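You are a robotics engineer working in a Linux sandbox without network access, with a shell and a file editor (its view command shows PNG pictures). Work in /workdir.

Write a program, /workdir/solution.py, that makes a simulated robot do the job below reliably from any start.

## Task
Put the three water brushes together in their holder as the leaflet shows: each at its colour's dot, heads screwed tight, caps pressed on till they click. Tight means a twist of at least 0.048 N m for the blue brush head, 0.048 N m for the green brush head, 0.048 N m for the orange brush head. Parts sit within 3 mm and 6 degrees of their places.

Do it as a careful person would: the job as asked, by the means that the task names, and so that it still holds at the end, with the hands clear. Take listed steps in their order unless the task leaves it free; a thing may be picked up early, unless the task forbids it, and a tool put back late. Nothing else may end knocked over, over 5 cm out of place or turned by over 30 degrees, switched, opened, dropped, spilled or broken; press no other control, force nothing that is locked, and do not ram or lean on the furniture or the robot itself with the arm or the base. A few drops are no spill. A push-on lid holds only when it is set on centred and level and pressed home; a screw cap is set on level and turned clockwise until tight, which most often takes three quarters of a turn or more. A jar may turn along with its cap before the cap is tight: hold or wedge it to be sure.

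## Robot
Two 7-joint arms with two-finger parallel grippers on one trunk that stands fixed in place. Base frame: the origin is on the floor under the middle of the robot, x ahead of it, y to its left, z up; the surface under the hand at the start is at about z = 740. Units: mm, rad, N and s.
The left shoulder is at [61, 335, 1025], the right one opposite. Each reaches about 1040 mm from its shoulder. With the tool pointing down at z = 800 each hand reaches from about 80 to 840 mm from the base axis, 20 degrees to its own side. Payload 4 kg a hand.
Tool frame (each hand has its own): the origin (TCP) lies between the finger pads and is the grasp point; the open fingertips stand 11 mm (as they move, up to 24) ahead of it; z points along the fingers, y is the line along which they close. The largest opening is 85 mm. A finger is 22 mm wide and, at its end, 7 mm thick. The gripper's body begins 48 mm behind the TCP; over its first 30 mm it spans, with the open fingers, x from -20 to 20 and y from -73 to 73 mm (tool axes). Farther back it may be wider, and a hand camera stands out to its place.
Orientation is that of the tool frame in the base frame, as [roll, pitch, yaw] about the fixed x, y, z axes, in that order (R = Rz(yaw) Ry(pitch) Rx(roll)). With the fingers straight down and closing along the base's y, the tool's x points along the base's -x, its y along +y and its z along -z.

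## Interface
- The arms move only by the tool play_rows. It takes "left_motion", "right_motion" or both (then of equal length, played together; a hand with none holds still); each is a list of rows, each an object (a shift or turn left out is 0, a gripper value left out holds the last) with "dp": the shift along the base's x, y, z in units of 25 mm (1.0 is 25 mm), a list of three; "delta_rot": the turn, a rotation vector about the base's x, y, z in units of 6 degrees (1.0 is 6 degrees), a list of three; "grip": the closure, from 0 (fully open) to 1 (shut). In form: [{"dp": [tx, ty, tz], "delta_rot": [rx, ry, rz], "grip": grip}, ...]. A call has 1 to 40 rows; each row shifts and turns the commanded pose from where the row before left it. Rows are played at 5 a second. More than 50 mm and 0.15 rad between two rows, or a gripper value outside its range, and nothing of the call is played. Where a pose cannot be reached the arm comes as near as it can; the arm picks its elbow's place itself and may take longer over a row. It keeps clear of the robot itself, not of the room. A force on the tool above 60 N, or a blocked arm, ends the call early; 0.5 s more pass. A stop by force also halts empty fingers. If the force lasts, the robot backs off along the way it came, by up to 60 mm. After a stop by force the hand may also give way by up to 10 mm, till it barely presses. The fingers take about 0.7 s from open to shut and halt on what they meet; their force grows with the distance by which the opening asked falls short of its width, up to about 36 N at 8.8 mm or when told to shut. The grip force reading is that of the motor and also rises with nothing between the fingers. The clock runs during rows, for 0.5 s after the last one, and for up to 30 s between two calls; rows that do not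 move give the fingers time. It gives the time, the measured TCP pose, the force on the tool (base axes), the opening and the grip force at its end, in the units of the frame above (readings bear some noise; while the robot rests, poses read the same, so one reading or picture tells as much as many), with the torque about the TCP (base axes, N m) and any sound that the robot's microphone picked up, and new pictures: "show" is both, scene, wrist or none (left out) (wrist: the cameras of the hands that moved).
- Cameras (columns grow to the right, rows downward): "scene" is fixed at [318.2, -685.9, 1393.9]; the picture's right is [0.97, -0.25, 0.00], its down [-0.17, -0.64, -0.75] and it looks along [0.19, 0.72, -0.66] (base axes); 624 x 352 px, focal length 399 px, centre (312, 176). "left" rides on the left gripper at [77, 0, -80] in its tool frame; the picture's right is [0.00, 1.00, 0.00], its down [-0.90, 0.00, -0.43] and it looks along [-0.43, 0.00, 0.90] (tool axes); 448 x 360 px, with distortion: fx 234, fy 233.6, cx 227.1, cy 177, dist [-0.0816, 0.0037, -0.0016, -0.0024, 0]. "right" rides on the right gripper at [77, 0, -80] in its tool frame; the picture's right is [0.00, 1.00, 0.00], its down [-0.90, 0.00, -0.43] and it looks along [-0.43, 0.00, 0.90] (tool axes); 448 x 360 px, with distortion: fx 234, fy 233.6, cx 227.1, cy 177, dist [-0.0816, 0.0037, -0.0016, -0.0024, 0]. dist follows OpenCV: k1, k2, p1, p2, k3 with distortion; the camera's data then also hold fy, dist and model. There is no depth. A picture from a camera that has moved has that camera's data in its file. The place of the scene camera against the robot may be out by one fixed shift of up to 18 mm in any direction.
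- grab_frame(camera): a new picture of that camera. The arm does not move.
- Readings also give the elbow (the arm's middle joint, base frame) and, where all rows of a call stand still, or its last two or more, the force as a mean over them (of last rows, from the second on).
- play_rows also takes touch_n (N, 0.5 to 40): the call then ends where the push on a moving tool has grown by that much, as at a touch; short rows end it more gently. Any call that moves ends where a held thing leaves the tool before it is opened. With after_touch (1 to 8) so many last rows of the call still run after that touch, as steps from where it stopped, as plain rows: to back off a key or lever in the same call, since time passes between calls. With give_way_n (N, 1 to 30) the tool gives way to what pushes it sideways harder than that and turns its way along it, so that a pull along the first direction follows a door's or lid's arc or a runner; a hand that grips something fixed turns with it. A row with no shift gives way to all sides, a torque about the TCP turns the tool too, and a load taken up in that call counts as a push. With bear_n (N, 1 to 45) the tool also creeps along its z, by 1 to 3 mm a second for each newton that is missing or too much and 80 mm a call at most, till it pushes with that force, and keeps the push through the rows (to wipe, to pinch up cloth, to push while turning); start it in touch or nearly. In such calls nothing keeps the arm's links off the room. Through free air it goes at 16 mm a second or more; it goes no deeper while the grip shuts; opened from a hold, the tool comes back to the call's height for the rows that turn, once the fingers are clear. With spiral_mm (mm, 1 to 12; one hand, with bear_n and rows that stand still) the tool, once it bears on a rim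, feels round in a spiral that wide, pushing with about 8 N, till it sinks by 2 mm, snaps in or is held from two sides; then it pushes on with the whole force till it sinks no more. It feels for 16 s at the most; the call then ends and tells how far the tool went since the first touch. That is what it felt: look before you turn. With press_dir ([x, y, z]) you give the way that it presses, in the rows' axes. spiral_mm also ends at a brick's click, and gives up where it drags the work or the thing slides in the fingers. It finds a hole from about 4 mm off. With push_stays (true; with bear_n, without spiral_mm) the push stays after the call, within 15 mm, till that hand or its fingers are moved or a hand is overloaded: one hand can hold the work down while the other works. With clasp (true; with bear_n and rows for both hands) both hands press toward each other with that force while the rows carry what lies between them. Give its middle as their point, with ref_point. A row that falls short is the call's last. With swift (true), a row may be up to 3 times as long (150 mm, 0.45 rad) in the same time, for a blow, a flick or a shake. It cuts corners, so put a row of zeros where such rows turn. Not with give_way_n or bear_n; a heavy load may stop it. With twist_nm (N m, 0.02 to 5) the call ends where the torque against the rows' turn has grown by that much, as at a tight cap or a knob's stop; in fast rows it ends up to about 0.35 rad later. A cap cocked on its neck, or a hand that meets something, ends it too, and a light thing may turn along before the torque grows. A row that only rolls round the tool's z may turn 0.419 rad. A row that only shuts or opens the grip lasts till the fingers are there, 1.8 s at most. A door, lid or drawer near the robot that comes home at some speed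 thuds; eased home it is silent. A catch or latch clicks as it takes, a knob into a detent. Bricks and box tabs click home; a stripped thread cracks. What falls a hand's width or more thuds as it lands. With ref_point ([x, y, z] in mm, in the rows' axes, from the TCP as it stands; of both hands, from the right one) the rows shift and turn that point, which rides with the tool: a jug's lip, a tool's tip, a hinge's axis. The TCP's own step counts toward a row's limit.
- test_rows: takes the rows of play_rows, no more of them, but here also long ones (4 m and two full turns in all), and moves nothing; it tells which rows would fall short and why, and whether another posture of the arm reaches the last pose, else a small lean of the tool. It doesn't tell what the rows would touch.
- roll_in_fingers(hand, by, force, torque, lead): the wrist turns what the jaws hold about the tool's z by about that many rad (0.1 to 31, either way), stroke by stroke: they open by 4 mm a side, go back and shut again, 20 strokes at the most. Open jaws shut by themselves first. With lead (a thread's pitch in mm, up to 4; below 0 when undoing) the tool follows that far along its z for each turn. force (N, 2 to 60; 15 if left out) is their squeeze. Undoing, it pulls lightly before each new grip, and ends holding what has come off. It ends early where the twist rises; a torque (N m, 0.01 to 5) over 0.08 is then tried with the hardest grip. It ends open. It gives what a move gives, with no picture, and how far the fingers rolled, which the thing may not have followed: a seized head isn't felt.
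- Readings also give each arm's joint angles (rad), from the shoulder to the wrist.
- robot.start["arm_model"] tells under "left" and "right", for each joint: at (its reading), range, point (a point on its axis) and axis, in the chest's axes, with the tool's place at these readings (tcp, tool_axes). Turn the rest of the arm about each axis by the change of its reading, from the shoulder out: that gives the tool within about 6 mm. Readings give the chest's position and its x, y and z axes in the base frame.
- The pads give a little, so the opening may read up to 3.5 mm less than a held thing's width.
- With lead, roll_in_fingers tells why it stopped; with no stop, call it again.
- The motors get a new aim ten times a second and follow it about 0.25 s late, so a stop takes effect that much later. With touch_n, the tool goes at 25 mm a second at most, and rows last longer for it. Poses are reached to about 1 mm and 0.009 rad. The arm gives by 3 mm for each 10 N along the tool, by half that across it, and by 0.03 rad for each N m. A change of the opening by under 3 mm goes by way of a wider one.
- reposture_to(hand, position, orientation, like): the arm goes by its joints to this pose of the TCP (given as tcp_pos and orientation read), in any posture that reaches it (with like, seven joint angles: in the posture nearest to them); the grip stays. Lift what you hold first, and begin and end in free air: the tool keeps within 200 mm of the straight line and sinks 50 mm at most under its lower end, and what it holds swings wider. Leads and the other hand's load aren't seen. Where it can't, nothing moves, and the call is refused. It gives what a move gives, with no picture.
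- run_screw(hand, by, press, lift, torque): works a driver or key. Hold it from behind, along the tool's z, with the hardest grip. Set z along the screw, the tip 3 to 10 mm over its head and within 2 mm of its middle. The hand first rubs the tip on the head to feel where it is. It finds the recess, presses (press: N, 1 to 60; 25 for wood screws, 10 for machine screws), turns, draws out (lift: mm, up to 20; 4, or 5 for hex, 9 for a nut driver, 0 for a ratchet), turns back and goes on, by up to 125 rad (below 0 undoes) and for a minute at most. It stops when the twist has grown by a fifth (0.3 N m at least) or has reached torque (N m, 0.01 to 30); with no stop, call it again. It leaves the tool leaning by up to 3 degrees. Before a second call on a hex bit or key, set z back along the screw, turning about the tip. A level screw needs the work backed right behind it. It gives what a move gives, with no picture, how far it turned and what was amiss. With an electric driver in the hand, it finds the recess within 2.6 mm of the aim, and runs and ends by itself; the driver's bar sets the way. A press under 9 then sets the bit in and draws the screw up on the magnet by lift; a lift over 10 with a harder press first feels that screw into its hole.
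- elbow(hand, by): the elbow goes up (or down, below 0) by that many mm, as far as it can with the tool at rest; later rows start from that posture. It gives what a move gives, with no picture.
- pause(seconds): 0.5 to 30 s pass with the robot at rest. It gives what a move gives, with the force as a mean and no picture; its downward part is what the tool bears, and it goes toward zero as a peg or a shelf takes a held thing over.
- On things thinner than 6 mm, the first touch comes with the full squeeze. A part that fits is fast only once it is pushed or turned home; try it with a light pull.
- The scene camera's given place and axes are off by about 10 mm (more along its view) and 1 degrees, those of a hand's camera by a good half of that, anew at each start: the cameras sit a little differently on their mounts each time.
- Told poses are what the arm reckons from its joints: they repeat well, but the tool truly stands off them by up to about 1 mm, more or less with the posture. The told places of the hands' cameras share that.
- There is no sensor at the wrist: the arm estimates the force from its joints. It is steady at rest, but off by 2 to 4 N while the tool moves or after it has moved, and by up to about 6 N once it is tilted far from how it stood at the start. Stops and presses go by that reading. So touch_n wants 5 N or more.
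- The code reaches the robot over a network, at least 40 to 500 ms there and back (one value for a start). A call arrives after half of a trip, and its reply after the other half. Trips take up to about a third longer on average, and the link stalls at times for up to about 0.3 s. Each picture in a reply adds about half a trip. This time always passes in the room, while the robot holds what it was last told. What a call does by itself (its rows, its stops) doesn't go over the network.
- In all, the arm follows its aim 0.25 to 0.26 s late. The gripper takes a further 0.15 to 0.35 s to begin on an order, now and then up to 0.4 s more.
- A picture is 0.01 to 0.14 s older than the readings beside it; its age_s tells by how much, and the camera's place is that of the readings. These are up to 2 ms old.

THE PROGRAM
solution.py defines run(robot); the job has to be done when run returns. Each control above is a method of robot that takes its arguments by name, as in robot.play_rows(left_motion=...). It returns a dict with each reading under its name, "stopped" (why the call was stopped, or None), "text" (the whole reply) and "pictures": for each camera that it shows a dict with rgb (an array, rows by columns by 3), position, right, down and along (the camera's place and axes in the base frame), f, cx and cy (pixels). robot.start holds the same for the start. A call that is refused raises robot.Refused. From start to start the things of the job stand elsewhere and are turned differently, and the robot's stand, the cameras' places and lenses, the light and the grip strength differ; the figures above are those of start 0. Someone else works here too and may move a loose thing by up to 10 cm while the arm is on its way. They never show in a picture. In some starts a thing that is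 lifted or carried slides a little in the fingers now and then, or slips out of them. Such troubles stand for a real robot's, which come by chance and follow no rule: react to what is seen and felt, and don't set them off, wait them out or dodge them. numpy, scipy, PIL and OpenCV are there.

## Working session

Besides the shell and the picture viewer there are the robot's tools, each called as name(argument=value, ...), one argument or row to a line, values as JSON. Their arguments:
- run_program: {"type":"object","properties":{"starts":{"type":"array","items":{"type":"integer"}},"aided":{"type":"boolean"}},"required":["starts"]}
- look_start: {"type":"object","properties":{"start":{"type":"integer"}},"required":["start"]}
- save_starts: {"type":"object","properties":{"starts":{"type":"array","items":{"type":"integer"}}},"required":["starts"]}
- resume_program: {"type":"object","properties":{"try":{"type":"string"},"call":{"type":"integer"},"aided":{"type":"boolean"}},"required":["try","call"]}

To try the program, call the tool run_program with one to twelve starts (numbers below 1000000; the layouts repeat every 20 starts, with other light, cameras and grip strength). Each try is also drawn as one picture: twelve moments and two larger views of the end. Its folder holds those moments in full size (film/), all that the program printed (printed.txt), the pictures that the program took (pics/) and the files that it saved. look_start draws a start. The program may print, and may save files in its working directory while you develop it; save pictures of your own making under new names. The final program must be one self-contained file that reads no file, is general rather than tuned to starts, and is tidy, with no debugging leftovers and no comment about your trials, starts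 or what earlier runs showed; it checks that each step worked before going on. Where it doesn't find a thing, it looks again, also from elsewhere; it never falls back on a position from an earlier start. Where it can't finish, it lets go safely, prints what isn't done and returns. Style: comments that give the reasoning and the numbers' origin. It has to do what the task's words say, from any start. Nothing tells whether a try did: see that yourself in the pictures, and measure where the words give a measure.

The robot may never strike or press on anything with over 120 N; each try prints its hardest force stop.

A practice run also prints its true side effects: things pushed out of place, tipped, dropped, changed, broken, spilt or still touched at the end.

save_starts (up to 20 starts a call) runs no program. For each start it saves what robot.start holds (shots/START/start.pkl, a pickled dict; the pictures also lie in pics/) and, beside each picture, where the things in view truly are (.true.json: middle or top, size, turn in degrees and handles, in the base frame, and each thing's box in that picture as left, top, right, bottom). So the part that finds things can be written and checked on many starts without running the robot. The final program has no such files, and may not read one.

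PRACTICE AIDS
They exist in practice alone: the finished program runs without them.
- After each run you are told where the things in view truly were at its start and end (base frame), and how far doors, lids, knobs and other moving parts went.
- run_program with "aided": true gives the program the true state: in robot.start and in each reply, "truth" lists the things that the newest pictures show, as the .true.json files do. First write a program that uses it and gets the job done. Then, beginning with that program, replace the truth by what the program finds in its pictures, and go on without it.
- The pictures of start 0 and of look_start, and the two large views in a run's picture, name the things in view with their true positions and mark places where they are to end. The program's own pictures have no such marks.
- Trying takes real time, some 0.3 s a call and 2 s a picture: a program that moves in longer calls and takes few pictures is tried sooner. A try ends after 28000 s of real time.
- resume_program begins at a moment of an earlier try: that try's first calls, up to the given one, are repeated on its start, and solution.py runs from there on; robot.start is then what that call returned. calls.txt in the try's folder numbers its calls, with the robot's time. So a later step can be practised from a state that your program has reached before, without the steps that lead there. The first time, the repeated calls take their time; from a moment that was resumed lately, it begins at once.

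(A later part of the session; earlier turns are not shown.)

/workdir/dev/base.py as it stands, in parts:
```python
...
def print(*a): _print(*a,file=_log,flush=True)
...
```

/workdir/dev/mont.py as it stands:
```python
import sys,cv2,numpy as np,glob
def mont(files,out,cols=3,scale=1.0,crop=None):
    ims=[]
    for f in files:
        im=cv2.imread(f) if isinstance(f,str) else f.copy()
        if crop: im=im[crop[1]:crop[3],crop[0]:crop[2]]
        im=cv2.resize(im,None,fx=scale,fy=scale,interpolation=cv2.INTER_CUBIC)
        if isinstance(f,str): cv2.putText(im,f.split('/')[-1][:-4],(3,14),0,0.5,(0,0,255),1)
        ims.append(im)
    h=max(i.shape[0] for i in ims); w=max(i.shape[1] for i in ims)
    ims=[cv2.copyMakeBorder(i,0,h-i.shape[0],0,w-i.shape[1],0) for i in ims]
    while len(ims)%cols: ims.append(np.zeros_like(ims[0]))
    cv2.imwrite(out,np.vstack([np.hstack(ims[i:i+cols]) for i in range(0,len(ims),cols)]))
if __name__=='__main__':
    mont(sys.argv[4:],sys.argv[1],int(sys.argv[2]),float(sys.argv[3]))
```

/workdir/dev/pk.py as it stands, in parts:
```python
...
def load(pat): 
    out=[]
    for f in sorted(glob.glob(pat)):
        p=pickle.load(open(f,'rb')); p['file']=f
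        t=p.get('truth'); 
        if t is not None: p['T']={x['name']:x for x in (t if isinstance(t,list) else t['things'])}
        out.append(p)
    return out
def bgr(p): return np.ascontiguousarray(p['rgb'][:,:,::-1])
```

View /tmp/a.png

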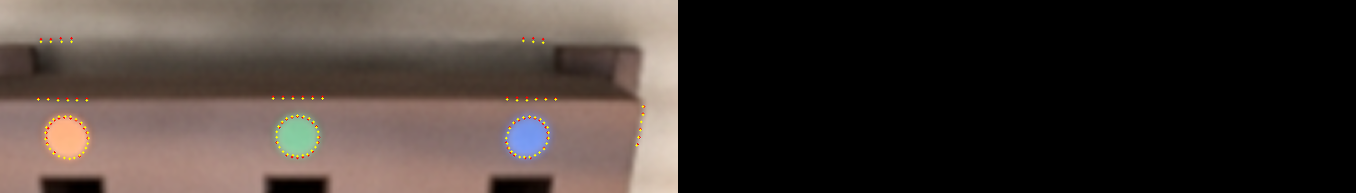

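```bash
cd /workdir && ls && ls dev src runs && cat src/10_head.py && cat src/20_vision.py
```

```text
dev
pics
runs
shots
solution.py
src
start0
dev:
base.py
e1.py
e2.py
e3.py
e4.py
e5.py
e6.py
lib.py
mont.py
pk.py
seg0.py
t1.py

runs:
002_start0
003_start0
004_start18
005_start18
006_start18
007_start18
008_start1
008_start10
008_start13
008_start14
008_start15
008_start17
008_start5
008_start7

src:
10_head.py
20_vision.py
"""Put three water brushes together in their holder: barrels, then heads, then caps.

Units are mm, degrees (unless named otherwise), N and s, in the robot's base frame.
"""
import itertools

import cv2
import numpy as np
from scipy.optimize import least_squares
from scipy.spatial.transform import Rotation

HANDS = ("left", "right")
COLOURS = ("orange", "green", "blue")
UP = np.array([0.0, 0.0, 1.0])

# The set's measures. The holder's frame has its origin in the middle of its top, y along the
# row of holes and the dots on the -x side.
TABLE_Z = 740.0          # from the robot's description; only a first guess
BOARD_THICK = 18.0
HOLDER_HIGH = 34.0
HOLDER_HALF = (28.0, 90.0)
SLOTS = (-60.0, 0.0, 60.0)
HOLE_HALF = (7.5, 9.0)
HOLE_DEEP = 26.0
DOT_X, DOT_R = -18.0, 5.5
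BOARD_X, BOARD_Y = (-190.0, 140.0), (-380.0, 380.0)
PEGS = [(x, y) for x in (-65.0, 25.0) for y in (-160.0, -230.0, -300.0)]
PEG_HIGH = 16.0

# Each part as convex pieces, each piece as rings of (height over the foot, radius). The last
# piece of a barrel (its neck) and of a head (its bristles) is white, not coloured.
SHAPE = {
    "barrel": [[(0, 6.5), (2, 8), (88, 8), (90, 7)], [(90, 4), (99, 4)]],
    "head": [[(0, 7.5), (18, 7.5)], [(18, 5.3), (26, 5.3), (37, 3)], [(37, 3), (43, 2.6), (52, 0.3)]],
    "cap": [[(0, 7), (41, 7), (42, 6)]],
}
COLOURED = {"barrel": 1, "head": 2, "cap": 1}
LENGTH = {"barrel": 99.0, "head": 52.0, "cap": 42.0}
WIDTH = {"barrel": 16.0, "head": 15.0, "cap": 14.0}
LYING_AXIS = {"barrel": 6.5, "head": 7.5, "cap": 7.0}    # height of the axis when it lies


def unit(v):
    return v / np.maximum(np.linalg.norm(v, axis=-1, keepdims=True), 1e-9)


def turn(rotvec):
    return Rotation.from_rotvec(rotvec).as_matrix()


def about_y(deg):
    return turn([0.0, np.radians(deg), 0.0])


def about_z(deg):
    return turn([0.0, 0.0, np.radians(deg)])


def heading(v):
    return float(np.degrees(np.arctan2(v[1], v[0])))


def wrap(deg):
    return (deg + 180.0) % 360.0 - 180.0


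def angle_between(a, b):
    return float(np.degrees(np.arccos(np.clip(unit(a) @ unit(b), -1.0, 1.0))))


class Pose:
    """A frame: origin p and axes R (as columns). For a part, p is its foot and z its axis."""

    def __init__(self, p, R=None):
        self.p = np.array(p, float)
        self.R = np.eye(3) if R is None else np.array(R, float)

    @property
    def axis(self):
        return self.R[:, 2]

    def at(self, local):
        return np.asarray(local, float) @ self.R.T + self.p

    def local(self, points):
        return (np.asarray(points, float) - self.p) @ self.R

    def __mul__(self, other):
        return Pose(self.at(other.p), self.R @ other.R)

    def inverse(self):
        return Pose(-self.R.T @ self.p, self.R.T)

    def nudged(self, step, pivot=(0.0, 0.0, 0.0)):
        """Shifted by step[:3] and turned by step[3:] (rad) about a pivot, all in its own axes."""
        rot = turn(step[3:])
        return self * Pose(step[:3] + pivot - rot @ pivot, rot)


# ---------------------------------------------------------------------------- pictures

WOOD_CHROMA = np.array([0.08, -0.24])   # log(R/G), log(B/G) of the board under white light
DARK_FLOOR = 4.0                        # grey levels added, so that noise in black has no hue


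def ramp(x, low, high):
    return np.clip((x - low) / (high - low), 0.0, 1.0)


class Lens:
    """What is learnt about one camera: its true seat on its mount, and its colour cast."""

    def __init__(self):
        self.seat = np.zeros(6)
        self.cast = np.zeros(2)


class View:
    """One picture with its camera, and for each part colour a map (0..1) of where it shows."""

    def __init__(self, picture, lens, tool=None, opening=0.0):
        self.lens, self.tool, self.opening = lens, tool, opening
        self.rgb = np.asarray(picture["rgb"], np.float32)
        axes = np.array([picture[k] for k in ("right", "down", "along")], float).T
        self.told = Pose(picture["position"], Rotation.from_matrix(axes).as_matrix())
        self.focal = np.array([picture["f"], picture.get("fy", picture["f"])], float)
        self.centre = np.array([picture["cx"], picture["cy"]], float)
        self.dist = np.array(picture.get("dist", np.zeros(5)), float)
        self.size = np.array(self.rgb.shape[1::-1])
        self.paint()

    def paint(self):
        log = np.log(cv2.GaussianBlur(self.rgb, (0, 0), 0.7) + DARK_FLOOR)
        r = log[..., 0] - log[..., 1] - float(self.lens.cast[0])
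        b = log[..., 2] - log[..., 1] - float(self.lens.cast[1])
        self.red, self.blue, self.light = r, b, log.mean(axis=2)
        # In (r, b) the plastics lie near: green (-0.8, -0.6), blue (-0.5, 0.55), orange
        # (0.65, -0.9); the holder lies near (0.4, -0.3) and the blue shirt near (-0.3, 0.2).
        self.maps = {
            "green": ramp(-r, 0.1, 0.4) * ramp(-b, 0.0, 0.2),
            "blue": ramp(b, 0.1, 0.42) * ramp(b + 0.8 * r, -0.12, 0.08),
            "orange": ramp(r, 0.25, 0.45) * ramp(-b, 0.42, 0.66),
        }

    @property
    def camera(self):
        return self.told.nudged(self.lens.seat)

    def pixels(self, seen):
        """Pixels of points given in the camera's own frame (OpenCV's lens model)."""
        xy = seen[..., :2] / np.maximum(seen[..., 2:], 1.0)
        xy = xy / np.maximum(1.0, np.linalg.norm(xy, axis=-1, keepdims=True) / 1.9)
        x, y = xy[..., 0], xy[..., 1]
        k1, k2, p1, p2, k3 = self.dist
        rr = x * x + y * y
        radial = 1 + rr * (k1 + rr * (k2 + rr * k3))
        u = x * radial + 2 * p1 * x * y + p2 * (rr + 2 * x * x)
        v = y * radial + 2 * p2 * x * y + p1 * (rr + 2 * y * y)
        return np.stack([u, v], axis=-1) * self.focal + self.centre

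    def project(self, points):
        return self.pixels(self.camera.local(points))

    def rays(self, px):
        px = np.asarray(px, float)
        seen = np.concatenate([(px - self.centre) / self.focal, np.ones(px.shape[:-1] + (1,))], -1)
        for _ in range(12):
            seen[..., :2] += (px - self.pixels(seen)) / self.focal
        return seen @ self.camera.R.T

    def on_level(self, px, z):
        """Where the pixels' rays meet the level z."""
        origin, rays = self.camera.p, self.rays(px)
        return origin + rays * ((z - origin[2]) / np.minimum(rays[..., 2:], -0.02))

    def inside(self, px, margin=0.0):
        return np.all((px >= margin) & (px <= self.size - 1 - margin), axis=-1)

    def sample(self, image, px):
        grid = np.asarray(px, np.float32).reshape(len(px), -1, 2)
        out = cv2.remap(image, grid, None, cv2.INTER_LINEAR, borderMode=cv2.BORDER_REPLICATE)
        return out.reshape(np.shape(px)[:-1] + image.shape[2:])

    def blobs(self, colour, least):
        count, labels, stats, _ = cv2.connectedComponentsWithStats(
            (self.maps[colour] > 0.5).astype(np.uint8))
        return [np.argwhere(labels == i)[:, ::-1].astype(float)
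                for i in range(1, count) if stats[i, cv2.CC_STAT_AREA] >= least]

    def edges(self, image, px, normals, reach, least):
        """Along each outward normal, the place where `image` steps down by `least` or more.

        The step is found in `image`; its place is then refined to a part of a pixel by seeing
        how the colours on its two sides mix.
        """
        t = np.arange(-reach - 2.0, reach + 2.01, 0.5)
        profile = self.sample(image, px[:, None] + t[:, None] * normals[:, None])
        step = (profile[:, :-8] + profile[:, 2:-6] - profile[:, 6:-2] - profile[:, 8:]) / 2
        t = t[4:-4]
        best = np.argmax(step * (1 - 0.4 * np.abs(t) / reach), axis=1)
        good = step[np.arange(len(px)), best] > least
        offset, t = t[best], np.arange(-2.5, 2.51, 0.5)
        for _ in range(2):
            rgb = self.sample(self.rgb, px[:, None] + (offset[:, None] + t)[..., None] * normals[:, None])
            outer = rgb[:, -2:].mean(axis=1, keepdims=True)
            span = rgb[:, :2].mean(axis=1, keepdims=True) - outer
            share = ((rgb[:, 2:-2] - outer) * span).sum(-1) / ((span * span).sum(-1) + 1.0)
            offset = offset + 0.5 * np.clip(share, 0.0, 1.0).sum(axis=1) - 1.75
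        found = px + offset[:, None] * normals
        return found, good & self.inside(found, 3.0)


def learn_cast(view, holder):
    """Take the camera's colour cast from the bare board round the holder."""
    spots = [(x, y, -HOLDER_HIGH) for x in (-90, -75, -60, 60, 75, 90) for y in range(-130, 131, 10)]
    px = view.project(holder.at(spots))
    px = px[view.inside(px)]
    light = view.sample(view.light, px)
    px = px[light >= np.median(light)]       # the darker half may be fingers or shadow
    chroma = np.array([np.median(view.sample(m, px)) for m in (view.red, view.blue)])
    view.lens.cast = np.clip(view.lens.cast + chroma - WOOD_CHROMA, -0.25, 0.25)
    view.paint()


def settle(residuals, start, spread, scale=0.5):
    """Robust least squares; `spread` is how far each unknown is expected to be from zero.

    Neighbouring edge points err alike, so each is counted as being good to 1.5 px only.
    """
    spread = np.asarray(spread, float)

    def cost(x):
        miss = residuals(x * spread)
        miss = np.sign(miss) * scale * np.sqrt(np.log1p((miss / scale) ** 2))     # Cauchy's loss
        return np.concatenate([miss / 1.5, x])
    return least_squares(cost, np.asarray(start, float) / spread, max_nfev=12).x * spread


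# ---------------------------------------------------------------------------- the holder

def spot_holder(view, top_z):
    """The holder's rough pose and the y of each colour's slot, from its dots; or None.

    The leaflet shows such dots too, but not at the true spacing and not beside dark holes.
    """
    def dots(colour):
        spots = [view.on_level(blob, top_z) for blob in view.blobs(colour, 4)]
        return [s.mean(axis=0) for s in spots if np.ptp(s, axis=0).max() < 4 * DOT_R]

    best, best_score = None, 0.35
    for blue, green in itertools.product(dots("blue"), dots("green")):
        for order in itertools.permutations(SLOTS):
            slot = dict(zip(COLOURS, order))
            apart = slot["blue"] - slot["green"]
            if abs(np.linalg.norm(blue - green) / abs(apart) - 1) > 0.14:
                continue
            rot = about_z(heading((blue - green) / apart) - 90)
            pose = Pose((blue + green) / 2 - rot @ [DOT_X, (slot["blue"] + slot["green"]) / 2, 0], rot)
            hole, wood, dot = (view.project(pose.at(points)) for points in (
                [(0, y, 0) for y in SLOTS],
                [(x, y, 0) for x in (DOT_X, 0, 15) for y in (-78, -30, 30, 78)],
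                [(DOT_X, slot["orange"], 0)]))
            if not view.inside(np.vstack([hole, dot]), 2).all():
                continue
            shade = np.median(view.sample(view.light, wood))
            score = shade - view.sample(view.light, hole).max()
            if (score > best_score and np.median(view.sample(view.red, wood)) > 0.12
                    and view.sample(view.light, dot)[0] > shade + 0.1
                    and view.sample(view.red, dot)[0] > 0.2):
                best, best_score = (pose, slot), score
    return best


def holder_edges(view, holder, slot, filled, reach):
    """Points on the dots, the empty holes and the top's rim, and where the picture has them."""
    ring = np.radians(np.arange(0, 360, 15))
    ring = np.stack([np.cos(ring), np.sin(ring), 0 * ring], axis=1)

    def sides(half, middle, count):
        for i, sign in itertools.product((0, 1), (-1, 1)):
            out = sign * np.eye(3)[i]
            along = np.linspace(-0.7, 0.7, count)[:, None] * half[1 - i] * np.eye(3)[1 - i]
            yield middle + out * half[i] + along, np.tile(out, (count, 1))

    groups = []
    for colour, y in slot.items():
        image = view.light + view.red if colour == "orange" else view.maps[colour]
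        groups.append((image, [DOT_X, y, 0] + DOT_R * ring, ring, 0.2))
        if colour not in filled:
            groups += [(-view.light, *side, 0.25) for side in sides(HOLE_HALF, np.array([0, y, 0]), 6)]
    eye = holder.local(view.camera.p)
    for points, out in sides(HOLDER_HALF, np.zeros(3), 20):
        if (eye - points[0]) @ out[0] < -5:          # only a far rim stands against the board
            groups.append((-view.light, points, out, 0.25))
    found = []
    for image, points, out, least in groups:
        px = view.project(holder.at(points))
        tangent = view.project(holder.at(points + 0.1 * np.cross(UP, out))) - px
        normals = unit(tangent[:, ::-1] * [1, -1])
        normals *= np.sign(((view.project(holder.at(points + 0.1 * out)) - px) * normals).sum(1))[:, None]
        edge, good = view.edges(image, px, normals, reach, least)
        found.append((points[good], normals[good], edge[good]))
    return [np.vstack(column) for column in zip(*found)]


def fit_holder(view, holder, slot, filled=(), spread=(3, 3, 0.5, 0.002, 0.002, 0.03), reaches=(6, 3, 2)):
    """Refine the holder's pose in one view; gives the pose and the edge points that agree."""
    step, camera = np.zeros(6), view.camera
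    for reach in reaches:
        points, normals, edge = holder_edges(view, holder.nudged(step), slot, filled, reach)

        def miss(x):
            return ((view.pixels(camera.local(holder.nudged(x).at(points))) - edge) * normals).sum(1)
        step = settle(miss, step, spread, scale=reach / 4)
    agree = np.abs(miss(step)) < 1.0
    return holder.nudged(step), (points[agree], normals[agree], edge[agree])


def calibrate(views, evidence, holder):
    """Find the camera's seat and the holder's pose from views with the wrist turned about.

    The description puts a hand's camera about 6 mm and 0.6 degrees off its given place. Each
    view also gets a small shift of its own, since the arm stands up to 1 mm off what it tells.
    """
    lens = views[0].lens

    def miss(x):
        pose = holder.nudged(np.r_[x[6:9], 0, 0, x[9]])
        return np.concatenate([
            ((view.pixels(view.told.nudged(x[:6]).local(pose.at(points) + shift)) - edge) * normals).sum(1)
            for view, (points, normals, edge), shift in zip(views, evidence, x[10:].reshape(-1, 3))])
    spread = np.r_[[5.0] * 3, [0.012] * 3, [20.0] * 3, 0.1, [0.25] * 3 * len(views)]
    x = np.r_[lens.seat, np.zeros(len(spread) - 6)]
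    for scale in (30.0, 0.5):
        x = settle(miss, x, spread, scale)
    lens.seat = x[:6]
    return holder.nudged(np.r_[x[6:9], 0, 0, x[9]]), float(np.abs(x[10:]).max())


# ---------------------------------------------------------------------------- the parts

def piece_points(kind):
    """The corners of each convex piece. A barrel is a rounded 13 x 16 box, flat along its x."""
    a = np.radians(np.arange(0, 360, 11.25))
    circle = np.stack([np.cos(a), np.sin(a)], axis=1)
    pieces = []
    for i, rings in enumerate(SHAPE[kind]):
        section = circle
        if kind == "barrel" and i == 0:
            section = np.sign(circle) * np.abs(circle) ** BARREL_ROUND * [13 / 16, 1]
        pieces.append(np.vstack([np.c_[r * section, np.full(len(a), z)] for z, r in rings]))
    return pieces


BARREL_ROUND = 0.7
PIECES = {kind: piece_points(kind) for kind in SHAPE}


def outline(view, kind, pose):
    """Points (in the part's frame) on the rim of its coloured image, their pixels and normals."""
    seen_as = view.camera.inverse() * pose
    hulls = []
    for corners in PIECES[kind]:
        seen = seen_as.at(corners)
        if seen[:, 2].min() < 15:
            return np.zeros((0, 3)), np.zeros((0, 2)), np.zeros((0, 2))
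        flat = seen[:, :2] / seen[:, 2:] * view.focal          # before the lens bends lines
        order = cv2.convexHull(flat.astype(np.float32), returnPoints=False).ravel()
        side = np.roll(flat[order], -1, axis=0) - flat[order]
        hulls.append((corners[order], flat[order], unit(side[:, ::-1] * [1, -1]), side))
    found = []
    for i, (corners, flat, normals, side) in enumerate(hulls[:COLOURED[kind]]):
        ends = np.r_[0, np.cumsum(np.linalg.norm(side, axis=1))]
        s = np.linspace(0, ends[-1], int(np.clip(ends[-1] / 2, 12, 140)), endpoint=False)
        j = np.searchsorted(ends, s, side="right") - 1
        share = ((s - ends[j]) / np.maximum(ends[j + 1] - ends[j], 1e-9))[:, None]
        at = flat[j] + share * side[j]
        free = np.ones(len(s), bool)
        for k, (_, other, other_normals, _) in enumerate(hulls):
            if k != i:
                free &= ((at[:, None] - other) * other_normals).sum(-1).max(axis=1) > 1.5
        points = corners[j] + share * (np.roll(corners, -1, axis=0)[j] - corners[j])
        found.append((points[free], normals[j][free]))
    points, normals = (np.vstack(column) for column in zip(*found))
    return points, view.pixels(seen_as.at(points)), normals


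def fit_part(views, kind, colour, pose, spread, reaches=(6, 3, 2)):
    """Refine a part's pose on its outline in the views; `spread` is per axis of its own frame.

    Blur and shading make a part look a little fatter or thinner, which is fitted along.
    """
    pivot = np.array([0, 0, LENGTH[kind] / 3])
    x = np.zeros(7)
    for reach in reaches:
        evidence = []
        for view in views:
            points, px, normals = outline(view, kind, pose.nudged(x[:6], pivot))
            if len(points):
                edge, good = view.edges(view.maps[colour], px, normals, reach, 0.3)
                evidence.append((view, view.camera.inverse(), points[good], normals[good], edge[good]))
        if sum(len(e[2]) for e in evidence) < 8:
            break

        def miss(x):
            moved = pose.nudged(x[:6], pivot)
            return np.concatenate([((view.pixels((back * moved).at(points)) - edge) * normals).sum(1) + x[6]
                                   for view, back, points, normals, edge in evidence])
        x = settle(miss, x, np.r_[spread, 0.3], scale=reach / 4)
    return pose.nudged(x[:6], pivot)
```

```bash
cd /workdir && cat dev/base.py dev/e6.py dev/lib.py dev/pk.py dev/t1.py; nproc; free -g
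```

```text
import numpy as np, cv2, pickle
from scipy.spatial.transform import Rotation as Rot

def rv(v): return Rot.from_rotvec(np.asarray(v,float)).as_matrix()
def RZ(d): return rv([0,0,np.radians(d)])
def RY(d): return rv([0,np.radians(d),0])
def RX(d): return rv([np.radians(d),0,0])
DOWN=np.diag([-1.,1.,-1.])
STD=('clock','left_','right_','chest','left joints allow','right joints allow')
_log=open('log.txt','w')
_print=print
np.set_printoptions(suppress=True)
def print(*a): _print(*a,file=_log,flush=True)
class Bot:
    def __init__(s,robot):
        s.r=robot; s.last=robot.start; s.n=0
        s.cmd={h:s.pose(h) for h in('left','right')}
    def pose(s,h):
        return np.array(s.last[h+'_tcp_pos'],float), Rot.from_euler('xyz',s.last[h+'_orientation']).as_matrix()
    def rows(s,h,p,R=None,step=40,astep=0.14,grip=None,n=None):
        p0,R0=s.cmd[h]
        if R is None: R=R0
        d=np.asarray(p,float)-p0; w=Rot.from_matrix(R@R0.T).as_rotvec()
        if n is None: n=max(1,int(np.ceil(max(np.linalg.norm(d)/step,np.linalg.norm(w)/astep))))
        row={'dp':list(d/n/25),'delta_rot':list(w/n/np.radians(6))}
        if grip is not None: row['grip']=grip
        return [dict(row) for _ in range(n)]
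    def took(s,h,r,tag='',sync=False):
        s.last=r
        ex=[l for l in r['text'].split('\n') if not l.startswith(STD)]
        q,Q=s.pose(h); p,R=s.cmd[h]
        ae=np.degrees(Rot.from_matrix(Q@R.T).as_rotvec())
        print(tag,h,np.round(p,1),'->',q,'ae',np.round(ae,1),'F',r[h+'_contact_force'],'T',r[h+'_ft_torque'],'w',r[h+'_grip_width'],r[h+'_grasp_force'],'t',r['clock'],*(['\n    !!']+ex if ex else []))
        if sync or r['stopped'] or 'out of reach' in r['text']: s.cmd[h]=s.pose(h)
        return r
    def play(s,h,rows,tag='play',**k):
        p,R=s.cmd[h]
        for w in rows:
            p=p+25*np.array(w.get('dp',[0,0,0])); R=rv(np.radians(6)*np.array(w.get('delta_rot',[0,0,0])))@R
        s.cmd[h]=(p,R)
        return s.took(h,s.r.play_rows(**{h+'_motion':rows},**k),tag,sync='bear_n' in k or 'give_way_n' in k)
    def go(s,h,p,R=None,step=40,astep=0.14,grip=None,tail=0,**k):
        return s.play(h,s.rows(h,p,R,step,astep,grip)+[{}]*tail,'go',**k)
    def fine(s,h,p,tol=0.35):
        for i in range(5):
            e=np.asarray(p)-s.pose(h)[0]
            if np.linalg.norm(e[:2])<tol: break
            s.go(h,s.cmd[h][0]+e*0.7,tail=1)
    def grip(s,h,g): return s.play(h,[{'grip':g}],'grip')
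    def pic(s,c,name=None):
        r=s.r.grab_frame(camera=c); p=r['pictures'][c]
        s.n+=1
        p={k:v for k,v in p.items()}; p['cam']=c; p['name']=name
        if c!='scene': p['tcp'],p['R']=s.pose(c); p['width']=s.last[c+'_grip_width']
        p['truth']=r.get('truth')
        pickle.dump(p,open('p%03d_%s.pkl'%(s.n,name or c),'wb'))
        if 'truth' in r: s.T=truth(r)
        return p
    def tell(s,name,cam='scene'):
        s.pic(cam); t=s.T.get(name)
        print('   TRUE',name,t and (t['centre'],t['yaw'],t['tilt'],t['foot_top_z']))
        return t
def truth(r): return {t['name']:t for t in r['truth']} if isinstance(r['truth'],list) else {t['name']:t for t in r['truth']['things']}
def ori(psi,a=0): return RZ(psi)@RY(a)@DOWN
def run(robot):
    b=Bot(robot); T=truth(robot.start); b.T=T
    H=np.array(T['brush holder']['centre'])+[0,0,17]
    st={'left':[0.,0.],'right':[0.,0.]}
    def go(h,p,psi=None,a=0,grip=None,tail=0,step=45,**k):
        p0,R0=b.cmd[h]; ps0,a0=st[h]
        if psi is None: psi=ps0
        p=np.array(p,float)
        n=int(max(1,np.ceil(max(np.linalg.norm(p-p0)/step,np.hypot(psi-ps0,a-a0)/8))))
        rows=[]; R=R0
        for i in range(1,n+1):
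            Rn=ori(ps0+(psi-ps0)*i/n,a0+(a-a0)*i/n)
            w=Rot.from_matrix(Rn@R.T).as_rotvec(); w*=min(1,0.149/max(1e-9,np.linalg.norm(w))); R=rv(w)@R
            rows.append({'dp':list((p-p0)/n/25),'delta_rot':list(w/np.radians(6))})
            if grip is not None: rows[-1]['grip']=grip
        st[h]=[psi,a]
        return b.play(h,rows+[{}]*tail,'go',**k)
    go('right',[420,-400,1020],-40)
    for h,sg in (('left',1),('right',-1)):
        for psi,a,d in ((0,0,110),(0,-30,70),(90,0,90),(150,-25,80),(180,0,110),(45,0,60)):
            R=ori(sg*psi,a)
            go(h,H-R@[5,0,d+10],sg*psi,a,tail=1); b.pic(h,'cal_'+h)
        for dx,dy in ((-40,200),(60,260),(-20,340)):
            go(h,H+[dx,sg*dy,170],sg*30,tail=1); b.pic(h,'sur_'+h)
        if h=='left': go(h,[420,420,1020],40)
    h='right'
    names=[c+' brush '+k for k in('head','cap') for c in('orange','green','blue')]
    for nm in names:
        t=T.get(nm)
        if t is None: continue
        c=np.array(t['centre']); go(h,[c[0],c[1],880],0,grip=0.6,tail=1); b.pic(h,'hover'); T.update(b.T); t=T[nm]
        if np.linalg.norm(np.array(t['centre'])-c)>1.5: print('MOVED',nm,c,t['centre'],t['tilt'])
        c=np.array(t['centre']); 
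        if t['tilt']>10:
            for psi in (-30,-90,-150,-210,-270):
                go(h,c+[0,0,130],psi,-20); go(h,c-ori(psi,-20)@[0,0,60],psi,-20,tail=1); b.pic(h,'lying')
            go(h,c+[0,0,150],0)
            continue
        z=t['foot_top_z'][0]+(31 if 'head' in nm else 42)
        go(h,[c[0],c[1],z+65],0,tail=1); b.pic(h,'near'); T.update(b.T); t=T[nm]
        if np.linalg.norm(np.array(t['centre'])-c)>1.5: print('MOVED2',nm,c,t['centre'],t['tilt']); continue
        go(h,[c[0],c[1],z],0,tail=1); r=b.grip(h,1)
        def inh(tag):
            b.pic(h,tag); t=b.T.get(nm); p,R=b.pose(h)
            print('INHAND',nm,tag,t and (np.round(np.array(t['centre'])-p,1),t['tilt'],t['yaw']),b.last[h+'_grip_width'])
        inh('held')
        go(h,[c[0],c[1],z+130]); go(h,H+[-60,-60,140],-20); go(h,[c[0],c[1],z+130],0); inh('back')
        if b.last[h+'_grip_width']>5: go(h,[c[0],c[1],z+15]); go(h,[c[0],c[1],z-5],step=3,touch_n=5)
        b.grip(h,0.6); go(h,[c[0],c[1],900])
import sys,glob,time; sys.path.insert(0,'/workdir/dev')
from pk import *
for f in sorted(glob.glob('/workdir/src/[1-2]*.py')): exec(compile(open(f).read(),f,'exec'))
np.set_printoptions(suppress=True,precision=2,linewidth=200)
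def mk(p,lens):
    v=View(p,lens,Pose(p['tcp'],p['R']) if 'tcp' in p else None,p.get('width',0)); v.p=p; return v
def calib(ps,verbose=False):
    lens=Lens(); vs=[]; ev=[]; first=None
    for p in ps:
        v=mk(p,lens); g=spot_holder(v,792)
        if g is None: 
            if verbose: print('no holder',p['file'])
            continue
        if first is None: learn_cast(v,g[0]); first=g
        h,e=fit_holder(v,g[0],g[1],spread=(5,5,8,.02,.02,.05)); vs.append(v); ev.append(e)
    H,w=calibrate(vs,ev,first[0])
    return lens,H,first[1],w,vs,ev
def draw(v,items,sc=3,box=None):
    im=cv2.resize(np.ascontiguousarray(v.rgb[:,:,::-1]).astype(np.uint8),None,fx=sc,fy=sc,interpolation=cv2.INTER_CUBIC)
    for px,c in items:
        for q in px: cv2.circle(im,tuple(np.round((q+.5)*sc-.5).astype(int).clip(-9999,9999).tolist()),0 if sc<4 else 1,c,-1)
    if box is not None:
        x0,y0,x1,y1=[int(max(0,b*sc)) for b in box]; im=im[y0:y1,x0:x1]
    return im
import pickle,glob,cv2,numpy as np,sys
sys.path.insert(0,'/workdir/dev')
from mont import mont
def load(pat): 
    out=[]
    for f in sorted(glob.glob(pat)):
        p=pickle.load(open(f,'rb')); p['file']=f
        t=p.get('truth'); 
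        if t is not None: p['T']={x['name']:x for x in (t if isinstance(t,list) else t['things'])}
        out.append(p)
    return out
def bgr(p): return np.ascontiguousarray(p['rgb'][:,:,::-1])
exec(open('/workdir/dev/lib.py').read())
for s in (13,14,1,5,7,10,15,17):
  for cam in('left','right'):
    t=time.time(); ps=load(f'runs/008_start{s}/p*cal_{cam}.pkl')
    lens,H,slot,w,vs,ev=calib(ps,True)
    print(s,cam,lens.seat[:3],np.degrees(lens.seat[3:]),'H',H.p-ps[0]['T']['brush holder']['centre']-[0,0,17],round(heading(H.R[:,0]),2),'w',round(w,2),[len(e[0]) for e in ev],lens.cast,round(time.time()-t,1))
ims=[]
for v,e in list(zip(vs,ev))[::5]:
    h,e=fit_holder(v,H,slot); px=v.project(h.at(e[0]))
    ims.append(draw(v,[(px,(0,0,255)),(e[2],(0,255,255))],4,np.r_[px.min(0)-10,px.max(0)+10]))
mont(ims,'/tmp/a.png',2,0.9)
2
               total        used        free      shared  buff/cache   available
Mem:               3           0           3           0           0           3
Swap:              0           0           0
```

View /workdir/start0/pics/000_scene.png

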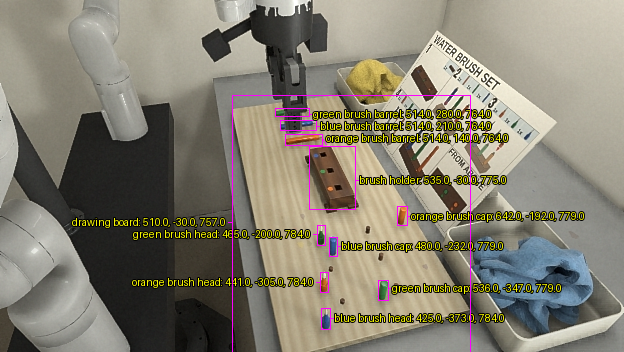

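```bash
cd /workdir && ls runs/008_start1 runs/007_start18 runs/005_start18 runs/004_start18 | tr '\n' ' '; python3 - <<'E'
import sys; sys.path.insert(0,'dev')
from pk import *
ps=load('runs/008_start1/p*.pkl')
mont([bgr(p) for p in ps[:24]],'/tmp/a.png',4,1.0)
import json
print(json.dumps(ps[0]['truth'])[:2500])
E
```

```text
runs/004_start18: calls.txt film film.png p001_left.pkl p002_left.pkl p003_scene.pkl p004_scene.pkl p005_left.pkl p006_scene.pkl p007_left.pkl p008_left.pkl p009_scene.pkl p010_scene.pkl p011_left.pkl p012_scene.pkl p013_left.pkl p014_left.pkl p015_scene.pkl p016_scene.pkl p017_left.pkl p018_scene.pkl p019_right.pkl p020_right.pkl p021_right.pkl p022_right.pkl pics printed.txt solution.py  runs/005_start18: calls.txt film film.png log.txt p001_scene.pkl p002_pre.pkl p003_held.pkl p004_over.pkl p005_scene.pkl p006_scene.pkl p007_scene.pkl p008_scene.pkl p009_scene.pkl p010_scene.pkl p011_scene.pkl p012_scene.pkl p013_done.pkl p014_pre.pkl p015_held.pkl p016_over.pkl p017_scene.pkl p018_scene.pkl p019_scene.pkl p020_scene.pkl p021_scene.pkl p022_done.pkl p023_pre.pkl p024_held.pkl p025_over.pkl p026_scene.pkl p027_scene.pkl p028_scene.pkl p029_done.pkl pics printed.txt solution.py  runs/007_start18: calls.txt film film.png log.txt p001_scene.pkl p002_right.pkl p003_right.pkl p004_right.pkl p005_right.pkl p006_right.pkl p007_right.pkl p008_right.pkl p009_right.pkl p010_right.pkl p011_right.pkl p012_pre.pkl p013_held.pkl p014_over.pkl p015_right.pkl p016_right.pkl p017_right.pkl p018_right.pkl p019_right.pkl p020_on.pkl p021_right.pkl p022_right.pkl p023_after.pkl p024_pre.pkl p025_held.pkl p026_over.pkl p027_right.pkl p028_right.pkl p029_right.pkl p030_right.pkl p031_right.pkl p032_on.pkl p033_right.pkl p034_right.pkl p035_right.pkl p036_right.pkl p037_after.pkl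 p038_side.pkl pics printed.txt solution.py  runs/008_start1: calls.txt film film.png log.txt p001_cal_left.pkl p002_cal_left.pkl p003_cal_left.pkl p004_cal_left.pkl p005_cal_left.pkl p006_cal_left.pkl p007_sur_left.pkl p008_sur_left.pkl p009_sur_left.pkl p010_cal_right.pkl p011_cal_right.pkl p012_cal_right.pkl p013_cal_right.pkl p014_cal_right.pkl p015_cal_right.pkl p016_sur_right.pkl p017_sur_right.pkl p018_sur_right.pkl p019_hover.pkl p020_near.pkl p021_held.pkl p022_back.pkl p023_hover.pkl p024_near.pkl p025_held.pkl p026_back.pkl p027_hover.pkl p028_near.pkl p029_held.pkl p030_back.pkl p031_hover.pkl p032_near.pkl p033_held.pkl p034_back.pkl p035_hover.pkl p036_near.pkl p037_held.pkl p038_back.pkl p039_hover.pkl p040_near.pkl p041_held.pkl p042_back.pkl pics printed.txt solution.py [{"name": "blue brush barrel", "centre": [464.0, 160.0, 764.0], "size": [16.0, 13.0, 99.0], "yaw": -90.0, "tilt": 90, "foot_top_z": [758.0, 771.0]}, {"name": "green brush barrel", "centre": [464.0, 230.0, 764.0], "size": [16.0, 13.0, 99.0], "yaw": -90.0, "tilt": 90, "foot_top_z": [758.0, 771.0]}, {"name": "orange brush barrel", "centre": [464.0, 90.0, 764.0], "size": [16.0, 13.0, 99.0], "yaw": -90.0, "tilt": 90, "foot_top_z": [758.0, 771.0]}, {"name": "blue brush head", "centre": [370.0, -367.0, 784.0], "size": [15.0, 15.0, 52.0], "yaw": -143.0, "tilt": 0, "foot_top_z": [758.0, 810.0]}, {"name": "blue brush cap", "centre": [463.0, -329.0, 779.0], "size": [14.0, 14.0, 42.0], "yaw": 23.0, "tilt": 0, "foot_top_z": [758.0, 800.0]}, {"name": "green brush head", "centre": [343.0, -194.0, 784.0], "size": [15.0, 15.0, 52.0], "yaw": -151.0, "tilt": 0, "foot_top_z": [758.0, 810.0]}, {"name": "green brush cap", "centre": [400.0, -398.0, 779.0], "size": [14.0, 14.0, 42.0], "yaw": 79.0, "tilt": 0, "foot_top_z":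 [758.0, 800.0]}, {"name": "orange brush head", "centre": [351.0, -298.0, 784.0], "size": [15.0, 15.0, 52.0], "yaw": 131.0, "tilt": 0, "foot_top_z": [758.0, 810.0]}, {"name": "orange brush cap", "centre": [510.0, -280.0, 779.0], "size": [14.0, 14.0, 42.0], "yaw": 14.0, "tilt": 0, "foot_top_z": [758.0, 800.0]}, {"name": "brush holder", "centre": [485.0, -80.0, 775.0], "size": [180.0, 56.0, 34.0], "yaw": -90.0, "tilt": 0, "foot_top_z": [758.0, 792.0]}, {"name": "drawing board", "centre": [460.0, -80.0, 757.0], "size": [760.0, 330.0, 34.0], "yaw": -90.0, "tilt": 0, "foot_top_z": [740.0, 774.0]}, {"name": "water brush leaflet", "centre": [755.0, -80.0, 873.0], "size": [420.0, 193.0, 265.0], "yaw": -90.0, "tilt": 0, "foot_top_z": [740.0, 1005.0]}, {"name": "blue painting shirt", "centre": [751.0, -441.0, 778.0], "corners": [[651.0, -445.0, 746.0], [725.0, -532.0, 762.0], [842.0, -465.0, 796.0], [725.0, -327.0, 750.0]], "top_z": 858.0, "own_corners": [[728.0, -471.0, 745.0], [738.0, -412.0, 745.0], [719.0, -346.0, 745.0], [794.0, -491.0, 745.0]], "lies_open": 0.18, "neck": [755.0, -406.0, 804.0]}, {"name": "washing basket", "centre": [745.0, -430.0, 770.0], "size": [236.0, 204.0, 60.0], "yaw": -90.0, "tilt": 0, "foot_top_z": [740.0, 800.0]}]
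```

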